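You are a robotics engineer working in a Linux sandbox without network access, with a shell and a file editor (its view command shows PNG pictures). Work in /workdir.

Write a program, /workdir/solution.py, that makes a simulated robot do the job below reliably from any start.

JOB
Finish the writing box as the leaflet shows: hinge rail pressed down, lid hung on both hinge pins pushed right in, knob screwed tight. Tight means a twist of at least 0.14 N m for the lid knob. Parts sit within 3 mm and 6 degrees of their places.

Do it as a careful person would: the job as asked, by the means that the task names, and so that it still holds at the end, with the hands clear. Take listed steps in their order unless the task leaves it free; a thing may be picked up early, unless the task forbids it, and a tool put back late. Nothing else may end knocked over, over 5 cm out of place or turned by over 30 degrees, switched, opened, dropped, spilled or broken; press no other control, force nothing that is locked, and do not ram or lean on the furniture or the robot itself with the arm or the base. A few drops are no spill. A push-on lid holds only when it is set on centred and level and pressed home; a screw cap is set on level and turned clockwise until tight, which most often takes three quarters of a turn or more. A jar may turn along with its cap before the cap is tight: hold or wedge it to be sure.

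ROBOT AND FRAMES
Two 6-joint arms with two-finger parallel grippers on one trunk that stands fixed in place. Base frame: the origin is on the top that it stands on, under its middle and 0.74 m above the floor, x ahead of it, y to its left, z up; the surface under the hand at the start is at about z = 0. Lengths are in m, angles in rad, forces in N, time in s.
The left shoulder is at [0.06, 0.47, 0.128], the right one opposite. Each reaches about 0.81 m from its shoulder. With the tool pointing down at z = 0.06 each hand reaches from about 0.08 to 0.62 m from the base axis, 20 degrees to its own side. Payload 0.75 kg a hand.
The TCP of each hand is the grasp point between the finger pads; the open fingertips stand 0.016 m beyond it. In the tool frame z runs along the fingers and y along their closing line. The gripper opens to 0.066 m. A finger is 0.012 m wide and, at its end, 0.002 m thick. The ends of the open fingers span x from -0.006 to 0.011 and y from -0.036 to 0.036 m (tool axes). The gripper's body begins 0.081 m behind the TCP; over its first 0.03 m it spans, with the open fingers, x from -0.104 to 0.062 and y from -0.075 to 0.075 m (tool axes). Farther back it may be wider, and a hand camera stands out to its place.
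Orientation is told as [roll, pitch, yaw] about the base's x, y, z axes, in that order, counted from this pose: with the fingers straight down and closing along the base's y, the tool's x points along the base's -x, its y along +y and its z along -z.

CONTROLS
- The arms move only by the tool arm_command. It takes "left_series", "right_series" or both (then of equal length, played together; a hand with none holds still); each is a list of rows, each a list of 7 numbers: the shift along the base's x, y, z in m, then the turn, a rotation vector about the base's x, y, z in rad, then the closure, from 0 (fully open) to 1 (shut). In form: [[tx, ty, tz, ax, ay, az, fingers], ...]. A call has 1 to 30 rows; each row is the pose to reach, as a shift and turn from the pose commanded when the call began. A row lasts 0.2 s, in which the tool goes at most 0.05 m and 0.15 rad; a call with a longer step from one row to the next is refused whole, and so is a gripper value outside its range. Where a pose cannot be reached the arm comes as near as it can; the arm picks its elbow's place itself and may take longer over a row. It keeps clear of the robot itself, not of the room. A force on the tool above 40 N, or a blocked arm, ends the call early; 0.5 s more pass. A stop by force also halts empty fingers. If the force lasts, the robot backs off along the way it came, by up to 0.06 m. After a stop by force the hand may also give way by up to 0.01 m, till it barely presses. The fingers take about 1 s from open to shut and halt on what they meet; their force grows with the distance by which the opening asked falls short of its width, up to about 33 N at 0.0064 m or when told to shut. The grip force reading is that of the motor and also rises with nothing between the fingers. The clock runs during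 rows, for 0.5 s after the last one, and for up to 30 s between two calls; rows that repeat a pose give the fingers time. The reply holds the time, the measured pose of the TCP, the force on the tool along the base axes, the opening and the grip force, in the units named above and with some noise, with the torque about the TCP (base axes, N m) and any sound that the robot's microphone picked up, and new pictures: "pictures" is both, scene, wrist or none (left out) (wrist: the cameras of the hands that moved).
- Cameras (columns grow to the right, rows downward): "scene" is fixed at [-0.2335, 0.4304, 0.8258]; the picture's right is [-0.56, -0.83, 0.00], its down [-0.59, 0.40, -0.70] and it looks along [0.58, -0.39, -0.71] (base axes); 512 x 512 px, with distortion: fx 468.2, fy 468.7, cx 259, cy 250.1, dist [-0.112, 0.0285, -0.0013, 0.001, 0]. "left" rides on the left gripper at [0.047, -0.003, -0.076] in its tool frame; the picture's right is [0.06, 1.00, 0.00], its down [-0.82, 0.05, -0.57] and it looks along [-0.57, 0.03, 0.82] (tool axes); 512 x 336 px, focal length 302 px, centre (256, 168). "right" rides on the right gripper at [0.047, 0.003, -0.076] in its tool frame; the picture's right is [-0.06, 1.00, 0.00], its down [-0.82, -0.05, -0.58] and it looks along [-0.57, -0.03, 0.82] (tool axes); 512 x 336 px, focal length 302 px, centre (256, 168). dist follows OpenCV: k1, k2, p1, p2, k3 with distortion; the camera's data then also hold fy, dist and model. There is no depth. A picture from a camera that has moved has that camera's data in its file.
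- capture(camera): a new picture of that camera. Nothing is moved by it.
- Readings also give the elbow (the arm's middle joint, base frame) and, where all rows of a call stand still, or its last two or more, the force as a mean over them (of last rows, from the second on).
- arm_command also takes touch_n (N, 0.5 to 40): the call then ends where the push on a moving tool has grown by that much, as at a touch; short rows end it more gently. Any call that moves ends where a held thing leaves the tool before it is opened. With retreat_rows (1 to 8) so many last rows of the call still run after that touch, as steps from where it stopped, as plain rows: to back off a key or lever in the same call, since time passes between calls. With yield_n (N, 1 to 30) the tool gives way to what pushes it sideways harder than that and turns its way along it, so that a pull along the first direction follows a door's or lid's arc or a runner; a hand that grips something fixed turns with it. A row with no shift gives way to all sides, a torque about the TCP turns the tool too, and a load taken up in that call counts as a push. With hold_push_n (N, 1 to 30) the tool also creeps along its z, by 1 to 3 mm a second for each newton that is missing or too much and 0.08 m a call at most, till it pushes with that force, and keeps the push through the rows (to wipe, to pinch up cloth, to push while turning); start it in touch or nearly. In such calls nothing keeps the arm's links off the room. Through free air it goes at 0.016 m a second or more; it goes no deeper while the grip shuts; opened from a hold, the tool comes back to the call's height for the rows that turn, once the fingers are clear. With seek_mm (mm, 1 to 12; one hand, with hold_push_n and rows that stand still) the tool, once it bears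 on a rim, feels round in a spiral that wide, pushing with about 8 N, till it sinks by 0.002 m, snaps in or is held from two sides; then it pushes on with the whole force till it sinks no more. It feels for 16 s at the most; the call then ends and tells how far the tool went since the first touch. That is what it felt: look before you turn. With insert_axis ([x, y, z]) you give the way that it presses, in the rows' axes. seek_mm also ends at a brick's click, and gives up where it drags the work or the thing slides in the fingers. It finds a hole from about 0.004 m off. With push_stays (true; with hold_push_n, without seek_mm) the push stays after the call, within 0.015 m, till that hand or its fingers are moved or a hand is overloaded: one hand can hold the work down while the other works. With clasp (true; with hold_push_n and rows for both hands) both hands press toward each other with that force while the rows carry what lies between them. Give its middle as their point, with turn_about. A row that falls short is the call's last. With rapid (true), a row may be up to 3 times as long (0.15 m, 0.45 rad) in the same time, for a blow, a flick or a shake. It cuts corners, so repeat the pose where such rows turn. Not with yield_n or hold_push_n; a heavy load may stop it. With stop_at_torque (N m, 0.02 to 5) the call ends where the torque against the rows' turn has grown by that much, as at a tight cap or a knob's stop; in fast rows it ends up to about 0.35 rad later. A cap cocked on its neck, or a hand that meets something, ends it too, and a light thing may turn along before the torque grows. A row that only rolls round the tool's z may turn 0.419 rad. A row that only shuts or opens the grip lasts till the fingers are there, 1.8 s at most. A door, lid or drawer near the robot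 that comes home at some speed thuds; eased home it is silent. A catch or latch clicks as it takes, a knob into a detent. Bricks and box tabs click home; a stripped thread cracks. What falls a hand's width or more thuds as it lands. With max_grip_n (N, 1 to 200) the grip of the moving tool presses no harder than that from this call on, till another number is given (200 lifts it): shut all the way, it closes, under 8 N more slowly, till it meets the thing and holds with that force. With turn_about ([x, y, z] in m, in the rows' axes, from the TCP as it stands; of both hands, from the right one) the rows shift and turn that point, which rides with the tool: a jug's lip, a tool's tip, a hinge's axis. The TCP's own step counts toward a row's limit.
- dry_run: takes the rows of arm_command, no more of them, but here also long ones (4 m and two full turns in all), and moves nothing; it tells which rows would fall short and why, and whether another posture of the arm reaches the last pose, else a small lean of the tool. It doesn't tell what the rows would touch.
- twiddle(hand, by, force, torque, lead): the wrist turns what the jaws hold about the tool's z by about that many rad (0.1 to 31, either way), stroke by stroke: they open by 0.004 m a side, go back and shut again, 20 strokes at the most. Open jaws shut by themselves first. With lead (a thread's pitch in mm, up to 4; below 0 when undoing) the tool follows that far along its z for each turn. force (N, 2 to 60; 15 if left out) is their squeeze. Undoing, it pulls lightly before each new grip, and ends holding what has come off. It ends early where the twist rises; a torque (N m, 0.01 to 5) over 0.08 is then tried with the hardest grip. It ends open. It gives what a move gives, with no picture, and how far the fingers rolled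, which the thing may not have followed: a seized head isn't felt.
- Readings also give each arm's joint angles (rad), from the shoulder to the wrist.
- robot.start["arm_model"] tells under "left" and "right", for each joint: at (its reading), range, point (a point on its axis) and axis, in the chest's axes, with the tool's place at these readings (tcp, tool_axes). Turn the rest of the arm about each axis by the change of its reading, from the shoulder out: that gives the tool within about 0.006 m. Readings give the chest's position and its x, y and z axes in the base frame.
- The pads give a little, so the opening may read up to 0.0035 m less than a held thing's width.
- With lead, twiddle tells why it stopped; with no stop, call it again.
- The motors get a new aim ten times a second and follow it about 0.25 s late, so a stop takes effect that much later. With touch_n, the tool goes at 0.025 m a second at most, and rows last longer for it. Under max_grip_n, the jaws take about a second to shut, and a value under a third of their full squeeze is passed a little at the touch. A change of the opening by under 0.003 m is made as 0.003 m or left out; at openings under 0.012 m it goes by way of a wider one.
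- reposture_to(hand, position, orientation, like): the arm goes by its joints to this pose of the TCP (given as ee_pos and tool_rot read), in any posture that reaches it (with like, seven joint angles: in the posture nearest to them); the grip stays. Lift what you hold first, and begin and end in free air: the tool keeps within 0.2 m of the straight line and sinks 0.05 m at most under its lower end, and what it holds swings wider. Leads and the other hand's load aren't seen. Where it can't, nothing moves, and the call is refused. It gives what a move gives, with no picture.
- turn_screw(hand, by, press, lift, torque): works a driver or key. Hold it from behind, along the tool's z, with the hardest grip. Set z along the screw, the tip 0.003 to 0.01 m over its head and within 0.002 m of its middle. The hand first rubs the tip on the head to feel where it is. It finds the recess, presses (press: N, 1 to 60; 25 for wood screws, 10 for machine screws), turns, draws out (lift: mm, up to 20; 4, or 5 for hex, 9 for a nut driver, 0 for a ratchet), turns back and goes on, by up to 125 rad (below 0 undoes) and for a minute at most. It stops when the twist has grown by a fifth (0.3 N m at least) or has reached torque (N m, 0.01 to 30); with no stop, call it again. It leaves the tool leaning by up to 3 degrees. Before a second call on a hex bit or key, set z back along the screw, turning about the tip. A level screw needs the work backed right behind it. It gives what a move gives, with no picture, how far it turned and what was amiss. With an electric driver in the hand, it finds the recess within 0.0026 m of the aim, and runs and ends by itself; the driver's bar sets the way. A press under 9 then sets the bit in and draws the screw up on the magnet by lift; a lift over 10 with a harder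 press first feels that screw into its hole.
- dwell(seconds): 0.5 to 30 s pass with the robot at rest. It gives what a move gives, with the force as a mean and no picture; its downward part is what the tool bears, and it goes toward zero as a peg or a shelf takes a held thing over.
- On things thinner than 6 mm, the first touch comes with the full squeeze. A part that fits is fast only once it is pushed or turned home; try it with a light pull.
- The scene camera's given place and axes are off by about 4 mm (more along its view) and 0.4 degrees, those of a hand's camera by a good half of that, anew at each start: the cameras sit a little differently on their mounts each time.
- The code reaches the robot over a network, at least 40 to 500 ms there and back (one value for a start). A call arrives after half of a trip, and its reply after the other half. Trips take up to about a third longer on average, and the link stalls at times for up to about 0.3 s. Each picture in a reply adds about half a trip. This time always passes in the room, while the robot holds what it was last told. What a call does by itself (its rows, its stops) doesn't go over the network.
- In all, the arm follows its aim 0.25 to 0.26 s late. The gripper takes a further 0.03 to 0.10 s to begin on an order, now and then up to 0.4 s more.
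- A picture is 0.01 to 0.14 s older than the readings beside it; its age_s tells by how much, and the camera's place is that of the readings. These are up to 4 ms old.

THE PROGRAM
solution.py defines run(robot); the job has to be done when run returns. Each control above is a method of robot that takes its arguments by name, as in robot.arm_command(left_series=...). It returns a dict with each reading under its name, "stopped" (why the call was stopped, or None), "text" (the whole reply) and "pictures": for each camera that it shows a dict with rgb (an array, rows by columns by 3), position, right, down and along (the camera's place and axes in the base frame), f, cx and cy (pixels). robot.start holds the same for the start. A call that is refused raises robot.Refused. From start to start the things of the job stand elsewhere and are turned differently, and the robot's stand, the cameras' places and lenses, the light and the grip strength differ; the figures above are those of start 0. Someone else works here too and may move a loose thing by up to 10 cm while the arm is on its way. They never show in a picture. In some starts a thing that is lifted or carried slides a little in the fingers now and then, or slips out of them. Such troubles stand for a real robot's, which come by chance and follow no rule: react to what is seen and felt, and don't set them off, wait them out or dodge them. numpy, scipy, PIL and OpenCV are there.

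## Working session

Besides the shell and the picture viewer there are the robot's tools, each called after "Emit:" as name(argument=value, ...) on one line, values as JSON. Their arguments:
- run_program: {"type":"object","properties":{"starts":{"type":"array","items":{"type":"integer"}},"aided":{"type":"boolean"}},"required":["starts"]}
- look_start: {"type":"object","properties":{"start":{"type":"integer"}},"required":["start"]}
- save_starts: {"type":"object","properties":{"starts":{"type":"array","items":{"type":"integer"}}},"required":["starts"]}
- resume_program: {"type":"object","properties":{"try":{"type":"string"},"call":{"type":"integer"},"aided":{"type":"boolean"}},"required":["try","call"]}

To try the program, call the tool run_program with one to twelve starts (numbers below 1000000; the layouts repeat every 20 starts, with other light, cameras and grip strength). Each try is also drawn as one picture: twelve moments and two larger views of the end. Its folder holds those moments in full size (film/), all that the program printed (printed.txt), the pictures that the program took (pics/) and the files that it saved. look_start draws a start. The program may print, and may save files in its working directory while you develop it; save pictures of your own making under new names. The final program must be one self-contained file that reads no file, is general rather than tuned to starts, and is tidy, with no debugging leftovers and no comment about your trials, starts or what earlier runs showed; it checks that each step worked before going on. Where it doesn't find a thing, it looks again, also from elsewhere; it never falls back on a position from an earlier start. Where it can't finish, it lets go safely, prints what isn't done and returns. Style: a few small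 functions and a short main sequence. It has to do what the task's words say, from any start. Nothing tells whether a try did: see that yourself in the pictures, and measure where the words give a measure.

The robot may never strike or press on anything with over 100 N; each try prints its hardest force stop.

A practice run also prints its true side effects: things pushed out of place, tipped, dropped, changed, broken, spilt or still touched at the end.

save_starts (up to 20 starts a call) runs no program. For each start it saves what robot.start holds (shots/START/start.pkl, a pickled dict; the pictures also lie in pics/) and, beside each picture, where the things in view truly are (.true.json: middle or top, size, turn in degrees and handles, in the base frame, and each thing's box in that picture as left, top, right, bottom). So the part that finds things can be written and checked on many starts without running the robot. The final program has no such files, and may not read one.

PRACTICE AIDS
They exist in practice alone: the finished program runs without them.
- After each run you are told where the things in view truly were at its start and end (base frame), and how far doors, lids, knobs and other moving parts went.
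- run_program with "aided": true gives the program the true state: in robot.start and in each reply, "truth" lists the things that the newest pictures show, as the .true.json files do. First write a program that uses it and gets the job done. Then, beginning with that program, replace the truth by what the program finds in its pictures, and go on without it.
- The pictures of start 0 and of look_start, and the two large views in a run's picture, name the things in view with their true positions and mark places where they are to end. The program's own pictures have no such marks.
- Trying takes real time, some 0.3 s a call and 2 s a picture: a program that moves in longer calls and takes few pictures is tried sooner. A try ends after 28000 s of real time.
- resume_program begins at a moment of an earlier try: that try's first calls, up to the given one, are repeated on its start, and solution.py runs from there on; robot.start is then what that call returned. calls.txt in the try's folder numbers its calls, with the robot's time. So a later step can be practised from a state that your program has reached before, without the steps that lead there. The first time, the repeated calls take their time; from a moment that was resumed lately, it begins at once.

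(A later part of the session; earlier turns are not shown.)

View /tmp/m0.png

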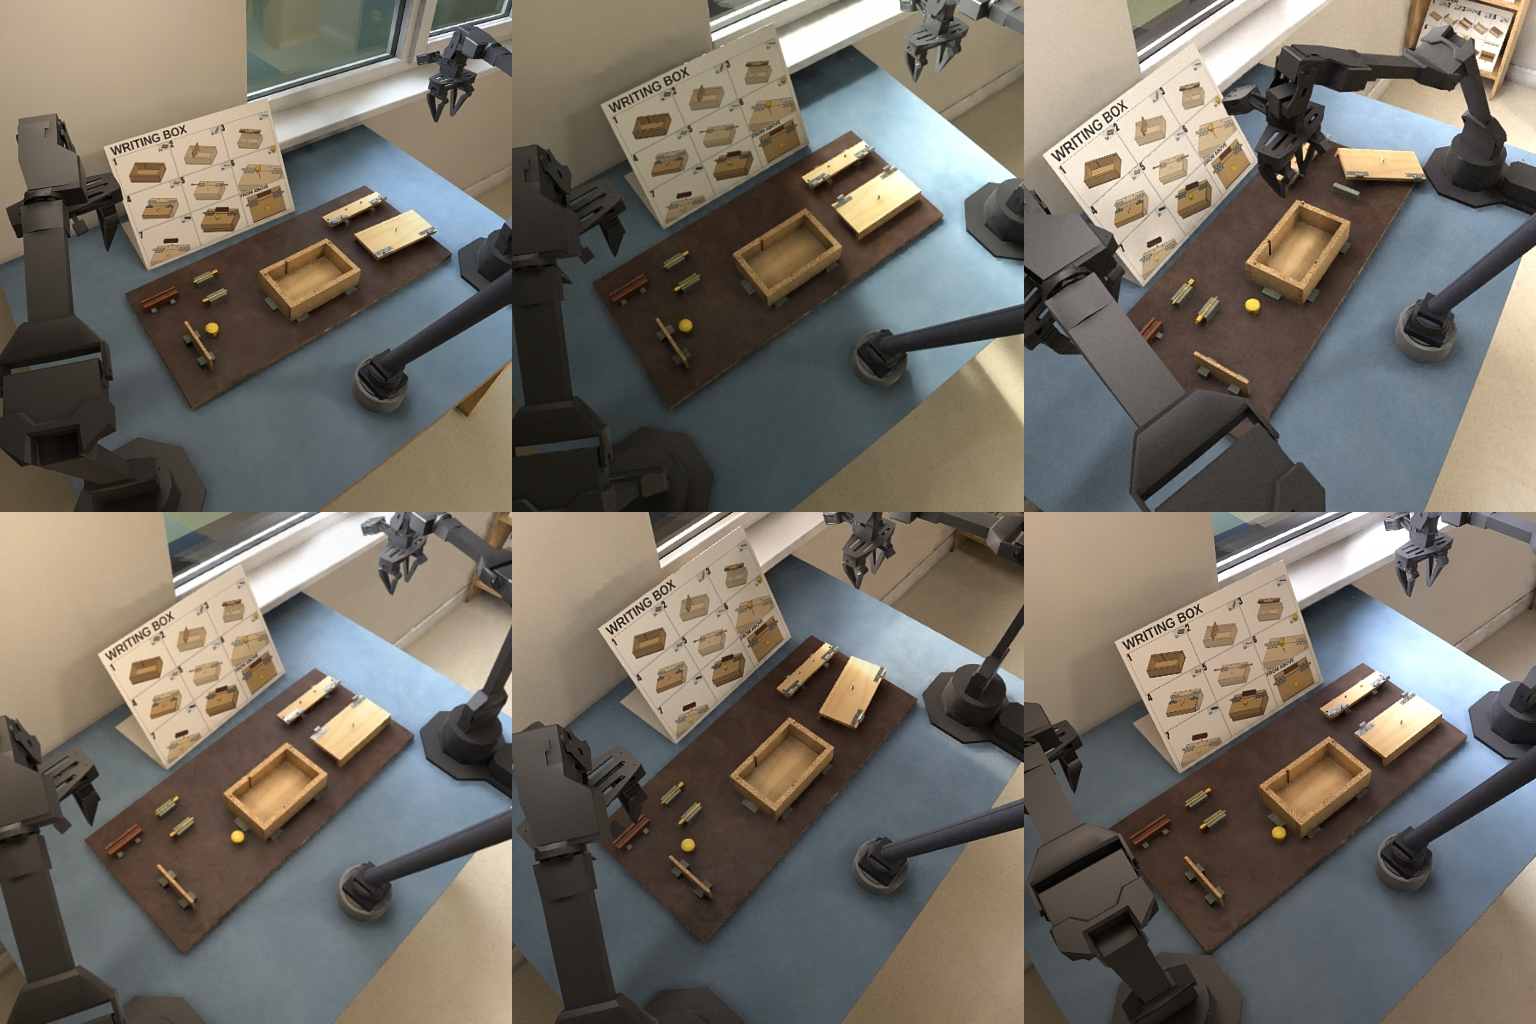

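View /tmp/leaf.png

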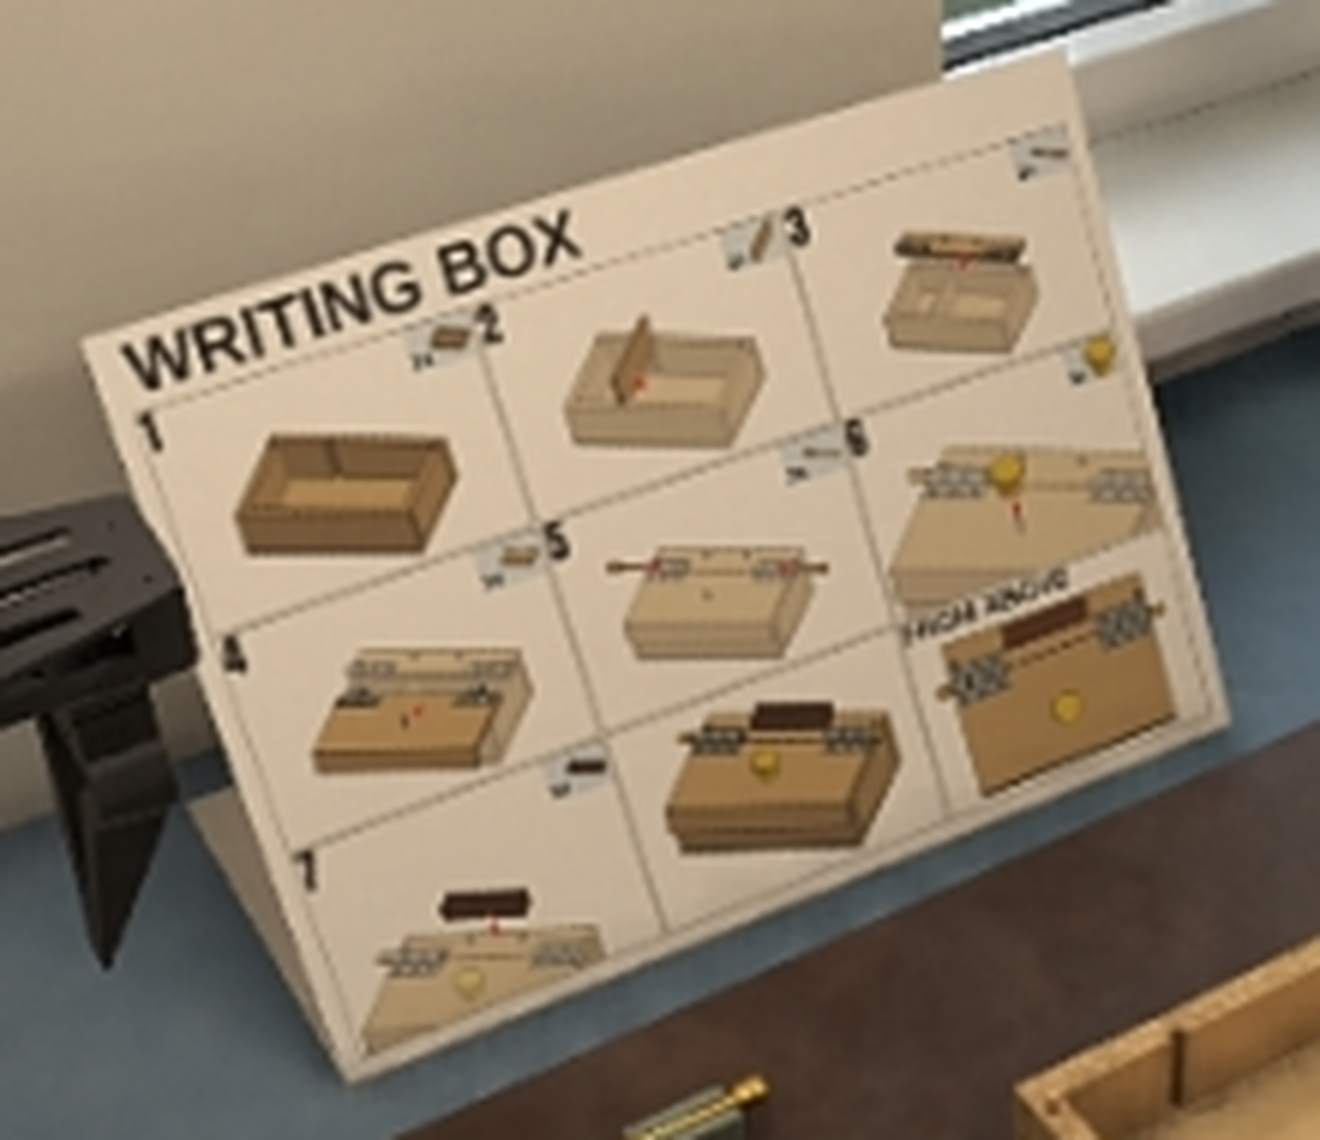

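View /tmp/m6.png

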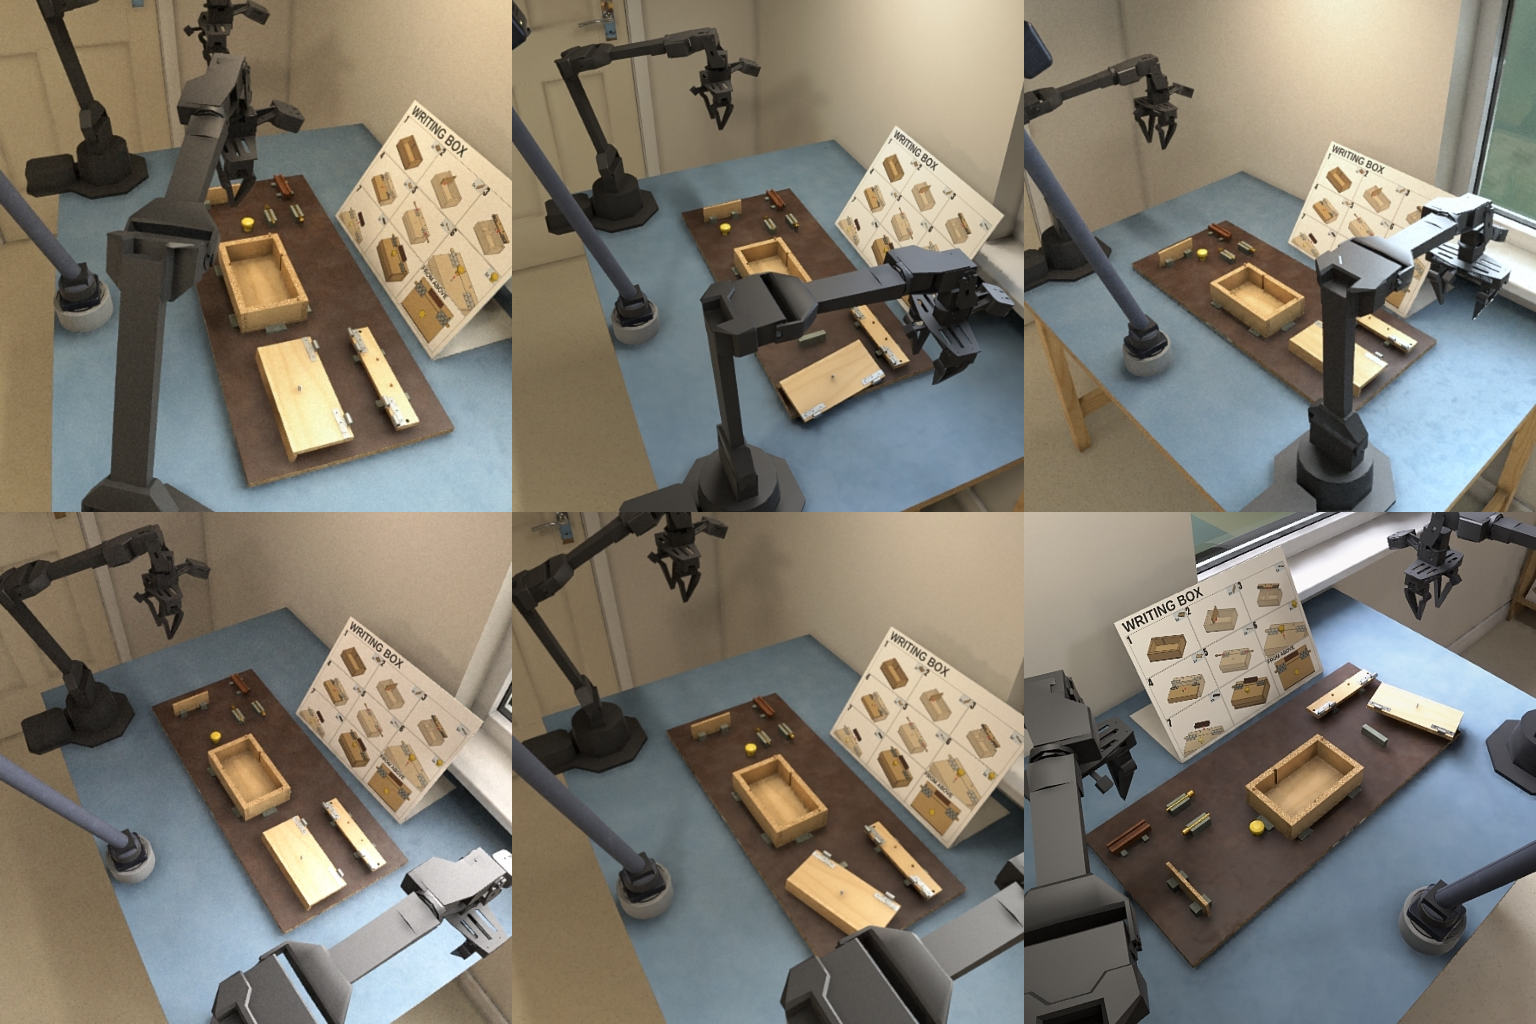

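View /tmp/m12.png

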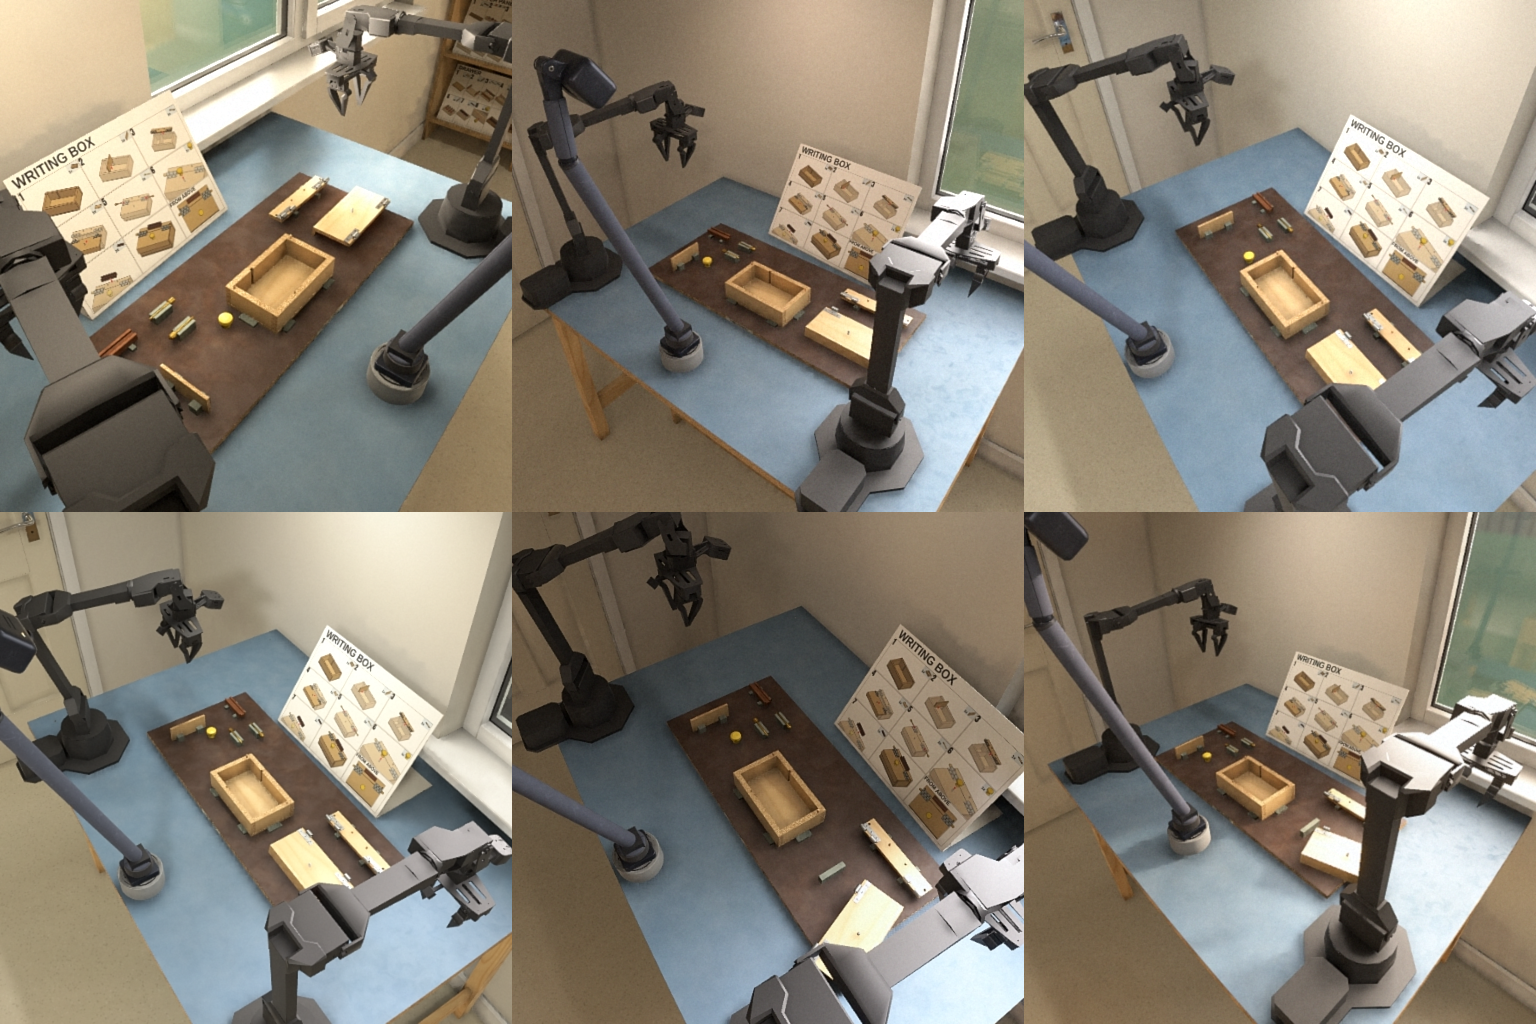

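Emit:
look_start(start=18)

```text
clock: 0.0
left_ee_pos: [0.3437, 0.4532, 0.3071]
left_tool_rot: [0.004, 0.014, 0.002]
left_ft_force: [0.2, 0.8, 0.7]
left_wrist_torque: [0.02, -0.01, -0.02]
left_opening: 0.0659
left_grasp_force: 0.2
left_joint angles: [0.061, -0.209, 0.0, 1.534, -0.002, 1.831, 0.061]
left_elbow: [0.056, 0.4699, 0.434]
right_ee_pos: [0.3956, -0.4693, 0.2035]
right_tool_rot: [0.0, 0.014, 0.0]
right_ft_force: [-0.3, 0.0, 0.1]
right_wrist_torque: [0.03, 0.04, -0.03]
right_opening: 0.0659
right_grasp_force: 0.0
right_joint angles: [0.002, -0.066, 0.0, 1.731, 0.0, 1.492, 0.002]
right_elbow: [0.0999, -0.4701, 0.431]
chest position: [0.0001, -0.0, 0.1282]
chest axes: [[1.0, 0.0, 0.0], [0.0, 1.0, 0.0], [0.0, 0.0, 1.0]]
pictures: runs/002_start18/pics/000_scene.png, runs/002_start18/pics/000_right.png, runs/002_start18/pics/000_left.png
```

```bash
mkdir -p /workdir/dev && cd /workdir && cat > dev/base0.py <<'EOF'
import numpy as np, pickle, os, sys, time
from scipy.spatial.transform import Rotation as Rot
R0 = np.diag([-1., 1., -1.])
def rpy(r, p, y): return Rot.from_euler('xyz', [r, p, y]).as_matrix() @ R0
class Bot:
    def __init__(s, robot):
        s.r = robot; s.last = robot.start; s.grip = {'left': 0., 'right': 0.}; s.log = []
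    def pose(s, h):
        return np.array(s.last[h + '_ee_pos']), rpy(*s.last[h + '_tool_rot'])
    def go(s, h, p, R, pictures=None, step=0.04, hold=2, **kw):
        p0, Rm = s.pose(h)
        d = np.array(p) - p0; w = Rot.from_matrix(R @ Rm.T).as_rotvec()
        n = int(max(1, np.ceil(np.linalg.norm(d) / step), np.ceil(np.linalg.norm(w) / 0.14)))
        rows = [list(d * k / n) + list(w * k / n) + [s.grip[h]] for k in range(1, n + 1)]
        rows += [rows[-1]] * hold
        if pictures: kw['pictures'] = pictures
        s.last = s.r.arm_command(**{h + '_series': rows[:30]}, **kw)
        s.log.append(s.last)
        p1, R1 = s.pose(h)
        print(h, 'go', np.round(p, 3), 'err', np.round((p1 - p) * 1000, 1), np.round(np.degrees(Rot.from_matrix(R1 @ R.T).as_rotvec()), 1), s.last['stopped'], s.last[h + '_ft_force'], s.last['clock'])
        return s.last
    def look(s, h, target, dist, az, el):
        """camera looks at target from azimuth az (direction of view), el below horizontal"""
        R = Rot.from_euler('z', az).as_matrix() @ Rot.from_euler('y', el - np.radians(55)).as_matrix() @ R0
        along = R @ np.array([-0.57, 0, 0.82])
        cam = np.array(target) - dist * along
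        p = cam - R @ np.array([0.047, 0, -0.076])
        return s.go(h, p, R, pictures='wrist')
EOF
cat dev/base0.py > solution.py; cat >> solution.py <<'EOF'
def run(robot):
    print(os.getcwd(), os.listdir('.'), sys.version, os.path.exists('/workdir/dev'))
    b = Bot(robot); d = np.radians
    print(robot.start.get('truth'))
    b.go('left', [0.3, 0.3, 0.25], rpy(0,0,0))
    r = b.look('left', [0.35, 0.2, 0.02], 0.33, 0, d(85)); print(r['text']); print(r.keys())
    b.look('left', [0.38, 0.155, 0.03], 0.17, 0, d(80))
    b.look('left', [0.41, 0.262, 0.03], 0.15, 0, d(80))
    b.look('left', [0.41, 0.262, 0.03], 0.17, 0, d(40))
    b.look('left', [0.255, 0.25, 0.04], 0.17, d(-60), d(55))
    b.look('left', [0.28, 0.206, 0.03], 0.15, d(-30), d(65))
    b.look('left', [0.275, -0.04, 0.07], 0.25, d(-40), d(75))
    b.look('left', [0.275, -0.04, 0.07], 0.25, d(0), d(75))
    b.look('left', [0.30, -0.0, 0.07], 0.15, d(0), d(65))
    b.go('left', [0.3, 0.35, 0.25], rpy(0,0,0))
    b.go('right', [0.3, -0.35, 0.25], rpy(0,0,0))
    b.look('right', [0.33, -0.29, 0.03], 0.33, 0, d(85))
    b.look('right', [0.40, -0.29, 0.04], 0.2, 0, d(80))
    b.look('right', [0.40, -0.23, 0.04], 0.14, 0, d(70))
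    b.look('right', [0.40, -0.35, 0.04], 0.14, 0, d(70))
    b.look('right', [0.40, -0.35, 0.04], 0.17, d(80), d(45))
    b.look('right', [0.272, -0.307, 0.04], 0.2, d(0), d(80))
    b.look('right', [0.272, -0.37, 0.04], 0.17, d(80), d(45))
    b.look('right', [0.275, -0.04, 0.07], 0.25, d(40), d(75))
    pickle.dump(b.log, open('log.pkl', 'wb'))
EOF
```

```text
(no output)
```

Emit:
run_program(starts=[0], aided=true)

```text
start 0: the program ran to its end; ended at 51 s after 20 calls; force stops 0; side effects: none; picture: runs/003_start0/film.png
truly, at the start (base frame, m): box partition middle [0.255, 0.25, 0.039], turned -90.0 degrees; box lid middle [0.272, -0.307, 0.037], turned 86.0 degrees; pen rest middle [0.41, 0.262, 0.031], turned -90.0 degrees; hinge pin middle [0.35, 0.159, 0.033], turned 0.0 degrees; hinge pin middle [0.41, 0.149, 0.033], turned 180.0 degrees; hinge rail middle [0.402, -0.29, 0.037], turned -90.0 degrees; lid knob middle [0.28, 0.206, 0.027], turned -20.0 degrees
truly, at the end (base frame, m): box partition middle [0.255, 0.25, 0.039], turned -90.0 degrees; box lid middle [0.272, -0.307, 0.037], turned 86.0 degrees; pen rest middle [0.41, 0.262, 0.031], turned -90.0 degrees; hinge pin middle [0.35, 0.159, 0.033], turned 0.0 degrees; hinge pin middle [0.41, 0.149, 0.033], turned 180.0 degrees; hinge rail middle [0.402, -0.29, 0.037], turned -90.0 degrees; lid knob middle [0.28, 0.206, 0.027], turned -20.0 degrees; plywood writing box middle [0.275, -0.04, 0.044], turned -90.0 degrees; hinged box board middle [0.32, -0.04, 0.018], turned -90.0 degrees; writing box leaflet middle [0.612, 0.032, 0.133], turned -92.0 degrees
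ight_opening: 0.0659
right_grasp_force: 0.0
right_joint angles: [-0.288, 0.033, 0.0, 1.532, -0.002, 1.607, -0.283]
right_elbow: [0.126, -0.4901, 0.4259]
left joints allow a turn about the tool's z of: [3.665, -2.269]
chest position: [0.0, 0.0002, 0.1281]
chest axes: [[1.0, 0.0, 0.0], [0.0, 1.0, 0.0], [0.0, 0.0, 1.0]]
dict_keys(['stopped', 'text', 'clock', 'left_ee_pos', 'left_tool_rot', 'left_ft_force', 'left_mean force', 'left_wrist_torque', 'left_opening', 'left_grasp_force', 'left_joint angles', 'left_elbow', 'right_ee_pos', 'right_tool_rot', 'right_ft_force', 'right_mean force', 'right_wrist_torque', 'right_opening', 'right_grasp_force', 'right_joint angles', 'right_elbow', "left joints allow a turn about the tool's z of", 'chest position', 'chest axes', 'truth', 'pictures'])
left go [0.362 0.155 0.109] err [-0.9 -0.1  4.9] [-0.1 -0.2  0.2] None [1.1, -0.5, 2.3] 6.3
left go [0.395 0.262 0.089] err [-2.6 -1.5 -8.4] [0.3 1.3 0.1] None [6.6, -2.7, -0.7] 8.3
left go [0.345 0.262 0.078] err [0.  1.9 1.8] [ 0.6 -0.2 -0.8] None [4.0, -3.1, 0.1] 10.9
left go [0.23  0.293 0.103] err [ 3.3 -2.6  4. ] [-1.3  0.6  0.3] None [2.2, -3.0, 0.3] 14.0
left go [0.254 0.221 0.083] err [-3.9  4.4 -0.7] [ 0.4 -0.3 -0.5] None [-3.6, 3.3, -1.2] 16.2
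left go [ 0.24  -0.011  0.224] err [  4.7  32.6 -25.1] [-0.6 -1.3  2.2] None [-3.8, 7.6, -2.7] 18.5
left go [ 0.229 -0.04   0.224] err [ 12.5  57.1 -24.3] [  0.   -1.6 -34.1] None [-0.7, 1.4, -0.5] 19.7
left go [ 0.27  -0.     0.123] err [ -1.2   0.5 -11.3] [ 1.2  0.2 -0.7] None [5.0, -10.1, 0.6] 22.2
left go [0.3  0.35 0.25] err [ 0.8 -1.9 12.5] [-1.7  0.   0. ] None [4.0, -1.8, 1.7] 25.6
right go [ 0.3  -0.35  0.25] err [4.3 1.6 2. ] [-0.9 -0.1  0.3] None [3.3, 1.3, 1.1] 28.3
right go [ 0.305 -0.29   0.269] err [-3.3 -4.1  0.9] [-0.5 -0.5 -0.5] None [-3.7, -2.8, -2.4] 30.3
right go [ 0.376 -0.29   0.148] err [-2.5  4.3 -2.4] [ 0.6 -0.1  0. ] None [0.5, 0.3, 2.1] 32.5
right go [ 0.378 -0.23   0.086] err [ 3.  -2.7  0.8] [0.1 0.1 0.2] None [0.7, 0.5, 1.1] 34.6
right go [ 0.378 -0.35   0.086] err [-0.9 -0.3 -6.3] [-0.3  1.3 -0. ] None [5.0, 1.3, -0.2] 36.6
right go [ 0.39  -0.409  0.094] err [-0.9 -0.1  3.3] [1.3 1.4 0.1] None [3.1, 0.0, -0.2] 40.2
right go [ 0.248 -0.307  0.148] err [-1.3 -0.4  1.9] [-1.6  0.2  0.9] None [-0.8, -1.3, -1.1] 43.9
right go [ 0.262 -0.429  0.094] err [1.2 0.3 2.9] [0.6 1.2 0.2] None [2.9, 0.7, 0.4] 47.5
right go [ 0.24  -0.069  0.224] err [ 1.4  1.4 -6.6] [-0.6 -0.7  0.6] None [-3.7, -7.4, -2.9] 51.0
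```

```bash
cd /workdir/runs/003_start0; ls . pics film; head -c 5000 printed.txt; cat calls.txt | head -5 | cut -c1-300
```

```text
.:
calls.txt
film
film.png
log.pkl
pics
printed.txt
solution.py

film:
00_0s.png
01_6s.png
02_6s.png
03_14s.png
04_20s.png
05_26s.png
06_26s.png
07_33s.png
08_40s.png
09_48s.png
10_48s.png
11_51s.png

pics:
000_left.json
000_left.png
000_right.json
000_right.png
000_scene.json
000_scene.png
002_left.json
002_left.png
003_left.json
003_left.png
005_left.json
005_left.png
006_left.json
006_left.png
007_left.json
007_left.png
009_left.json
009_left.png
010_left.json
010_left.png
011_left.json
011_left.png
013_left.json
013_left.png
017_right.json
017_right.png
018_right.json
018_right.png
020_right.json
020_right.png
021_right.json
021_right.png
022_right.json
022_right.png
024_right.json
024_right.png
025_right.json
025_right.png
027_right.json
027_right.png
/workdir/runs/003_start0 ['.link', 'solution.py', 'printed.txt', 'pics'] 3.13.15 (main, Aug  5 2026, 12:25:43) [GCC 15.3.0] True
[{'name': 'box partition', 'centre': [0.255, 0.25, 0.039], 'size': [0.006, 0.103, 0.042], 'yaw': -90.0, 'tilt': 0, 'foot_top_z': [0.018, 0.06]}, {'name': 'box lid', 'centre': [0.272, -0.307, 0.037], 'size': [0.19, 0.099, 0.037], 'yaw': 86.0, 'tilt': 0, 'foot_top_z': [0.018, 0.055]}, {'name': 'pen rest', 'centre': [0.41, 0.262, 0.031], 'size': [0.08, 0.02, 0.015], 'yaw': -90.0, 'tilt': 0, 'foot_top_z': [0.023, 0.038]}, {'name': 'hinge pin', 'centre': [0.35, 0.159, 0.033], 'size': [0.01, 0.01, 0.064], 'yaw': 0.0, 'tilt': 90, 'foot_top_z': [0.028, 0.039]}, {'name': 'hinge pin', 'centre': [0.41, 0.149, 0.033], 'size': [0.01, 0.01, 0.064], 'yaw': 180.0, 'tilt': 90, 'foot_top_z': [0.028, 0.039]}, {'name': 'hinge rail', 'centre': [0.402, -0.29, 0.037], 'size': [0.19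, 0.041, 0.019], 'yaw': -90.0, 'tilt': 0, 'foot_top_z': [0.027, 0.046]}, {'name': 'lid knob', 'centre': [0.28, 0.206, 0.027], 'size': [0.026, 0.026, 0.024], 'yaw': -20.0, 'tilt': 0, 'foot_top_z': [0.015, 0.039]}]
left go [0.3  0.3  0.25] err [-1.4  2.1  3. ] [-0.  -0.1 -0.1] None [-0.1, 0.3, 3.6] 1.9
left go [0.325 0.2   0.259] err [ 3.8 -0.5 -5. ] [ 0.5 -0.1  0.2] None [-5.8, 3.6, -2.9] 4.0
clock: 4.0
left_ee_pos: [0.3289, 0.1995, 0.2541]
left_tool_rot: [0.01, 0.522, 0.008]
left_ft_force: [-5.8, 3.6, -2.9]
left_mean force: [-4.67, 3.57, -3.13]
left_wrist_torque: [-0.04, -0.14, 0.01]
left_opening: 0.0659
left_grasp_force: 0.0
left_joint angles: [0.635, 0.356, 0.0, 1.086, 0.347, 2.11, 0.757]
left_elbow: [0.189, 0.3751, 0.3881]
right_ee_pos: [0.4079, -0.5732, 0.2279]
right_tool_rot: [0.007, 0.03, -0.005]
right_ft_force: [1.1, 0.1, 1.0]
right_mean force: [1.04, -0.2, 0.62]
right_wrist_torque: [-0.02, 0.09, 0.0]
right_opening: 0.0659
right_grasp_force: 0.0
right_joint angles: [-0.288, 0.033, 0.0, 1.532, -0.002, 1.607, -0.283]
right_elbow: [0.126, -0.4901, 0.4259]
left joints allow a turn about the tool's z of: [3.665, -2.269]
chest position: [0.0, 0.0002, 0.1281]
chest axes: [[1.0, 0.0, 0.0], [0.0, 1.0, 0.0], [0.0, 0.0, 1.0]]
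dict_keys(['stopped', 'text', 'clock', 'left_ee_pos', 'left_tool_rot', 'left_ft_force', 'left_mean force', 'left_wrist_torque', 'left_opening', 'left_grasp_force', 'left_joint angles', 'left_elbow', 'right_ee_pos', 'right_tool_rot', 'right_ft_force', 'right_mean force', 'right_wrist_torque', 'right_opening', 'right_grasp_force', 'right_joint angles', 'right_elbow', "left joints allow a turn about the tool's z of", 'chest position', 'chest axes', 'truth', 'pictures'])
left go [0.362 0.155 0.109] err [-0.9 -0.1  4.9] [-0.1 -0.2  0.2] None [1.1, -0.5, 2.3] 6.3
left go [0.395 0.262 0.089] err [-2.6 -1.5 -8.4] [0.3 1.3 0.1] None [6.6, -2.7, -0.7] 8.3
left go [0.345 0.262 0.078] err [0.  1.9 1.8] [ 0.6 -0.2 -0.8] None [4.0, -3.1, 0.1] 10.9
left go [0.23  0.293 0.103] err [ 3.3 -2.6  4. ] [-1.3  0.6  0.3] None [2.2, -3.0, 0.3] 14.0
left go [0.254 0.221 0.083] err [-3.9  4.4 -0.7] [ 0.4 -0.3 -0.5] None [-3.6, 3.3, -1.2] 16.2
left go [ 0.24  -0.011  0.224] err [  4.7  32.6 -25.1] [-0.6 -1.3  2.2] None [-3.8, 7.6, -2.7] 18.5
left go [ 0.229 -0.04   0.224] err [ 12.5  57.1 -24.3] [  0.   -1.6 -34.1] None [-0.7, 1.4, -0.5] 19.7
left go [ 0.27  -0.     0.123] err [ -1.2   0.5 -11.3] [ 1.2  0.2 -0.7] None [5.0, -10.1, 0.6] 22.2
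left go [0.3  0.35 0.25] err [ 0.8 -1.9 12.5] [-1.7  0.   0. ] None [4.0, -1.8, 1.7] 25.6
right go [ 0.3  -0.35  0.25] err [4.3 1.6 2. ] [-0.9 -0.1  0.3] None [3.3, 1.3, 1.1] 28.3
right go [ 0.305 -0.29   0.269] err [-3.3 -4.1  0.9] [-0.5 -0.5 -0.5] None [-3.7, -2.8, -2.4] 30.3
right go [ 0.376 -0.29   0.148] err [-2.5  4.3 -2.4] [ 0.6 -0.1  0. ] None [0.5, 0.3, 2.1] 32.5
right go [ 0.378 -0.23   0.086] err [ 3.  -2.7  0.8] [0.1 0.1 0.2] None [0.7, 0.5, 1.1] 34.6
right go [ 0.378 -0.35   0.086] err [-0.9 -0.3 -6.3] [-0.3  1.3 -0. ] None [5.0, 1.3, -0.2] 36.6
right go [ 0.39  -0.409  0.094] err [-0.9 -0.1  3.3] [1.3 1.4 0.1] None [3.1, 0.0, -0.2] 40.2
right go [ 0.248 -0.307  0.148] err [-1.3 -0.4  1.9] [-1.6  0.2  0.9] None [-0.8, -1.3, -1.1] 43.9
right go [ 0.262 -0.429  0.094] err [1.2 0.3 2.9] [0.6 1.2 0.2] None [2.9, 0.7, 0.4] 47.5
right go [ 0.24  -0.069  0.224] err [ 1.4  1.4 -6.6] [-0.6 -0.7  0.6] None [-3.7, -7.4, -2.9] 51.0
1 1.9 s arm_command
2 4.0 s arm_command
3 6.3 s arm_command
4 8.3 s arm_command
5 10.9 s arm_command
```

View /workdir/runs/003_start0/film.png

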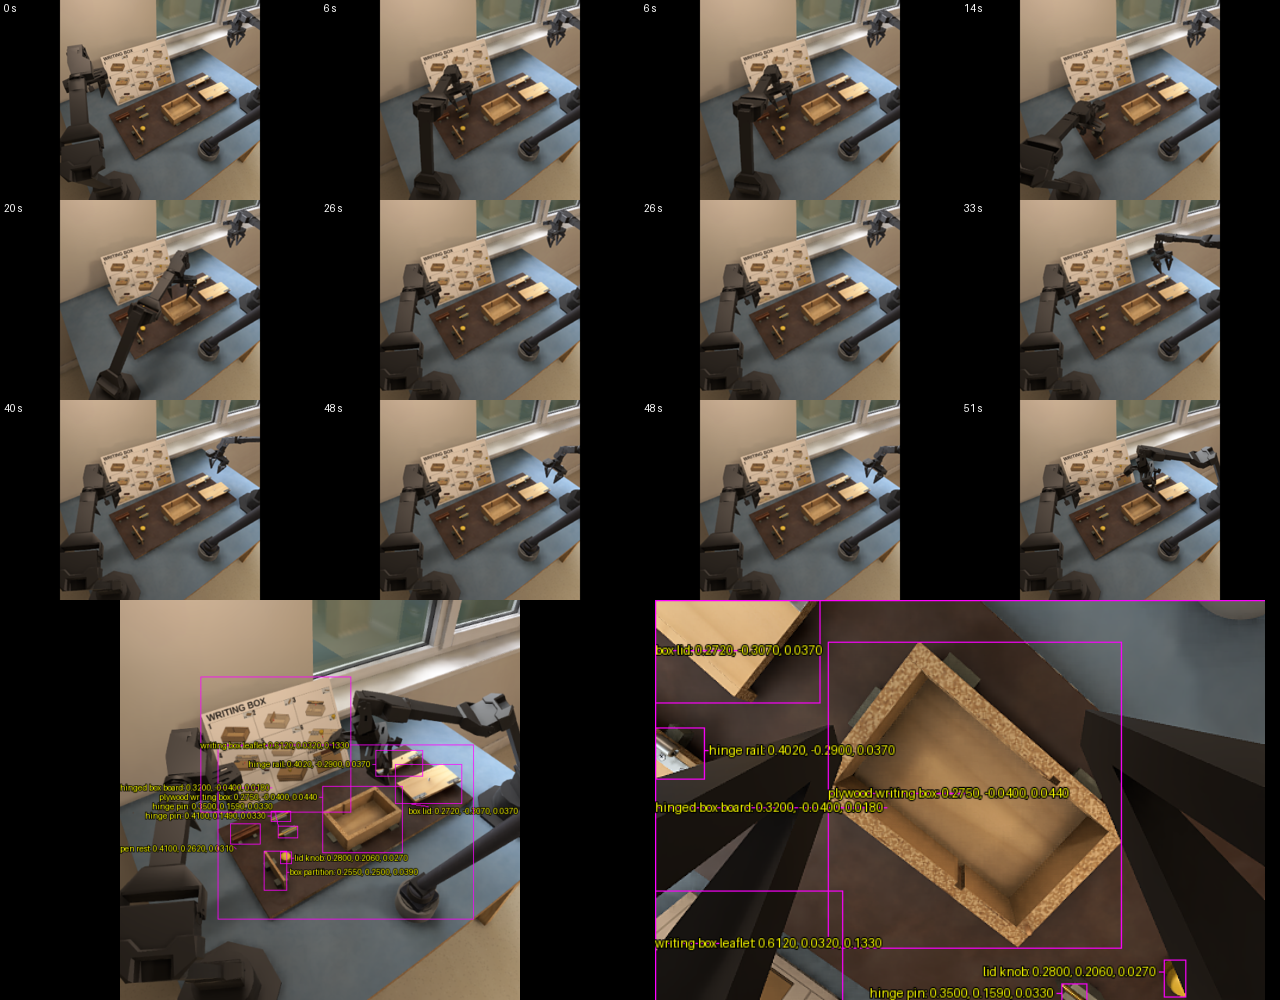

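```bash
cd /workdir; cat > dev/mont.py <<'EOF'
import sys
from PIL import Image, ImageDraw
# usage: mont.py out cols scale files...
out, cols, sc = sys.argv[1], int(sys.argv[2]), float(sys.argv[3]); fs = sys.argv[4:]
ims = [Image.open(f).convert('RGB') for f in fs]
ims = [i.resize((int(i.width*sc), int(i.height*sc)), Image.LANCZOS) for i in ims]
w = max(i.width for i in ims); h = max(i.height for i in ims)
W = Image.new('RGB', (w*cols, h*((len(ims)+cols-1)//cols)))
for k, (i, f) in enumerate(zip(ims, fs)):
    ImageDraw.Draw(i).text((3, 3), f.split('/')[-1], fill=(0, 255, 0))
    W.paste(i, ((k % cols)*w, (k//cols)*h))
W.save(out)
EOF
cd runs/003_start0/pics; python3 /workdir/dev/mont.py /tmp/a.png 2 1.8 003_left.png 005_left.png 006_left.png 007_left.png 009_left.png 013_left.png;  python3 /workdir/dev/mont.py /tmp/b.png 2 1.8 018_right.png 020_right.png 021_right.png 022_right.png 024_right.png 025_right.png
```

```text
(no output)
```

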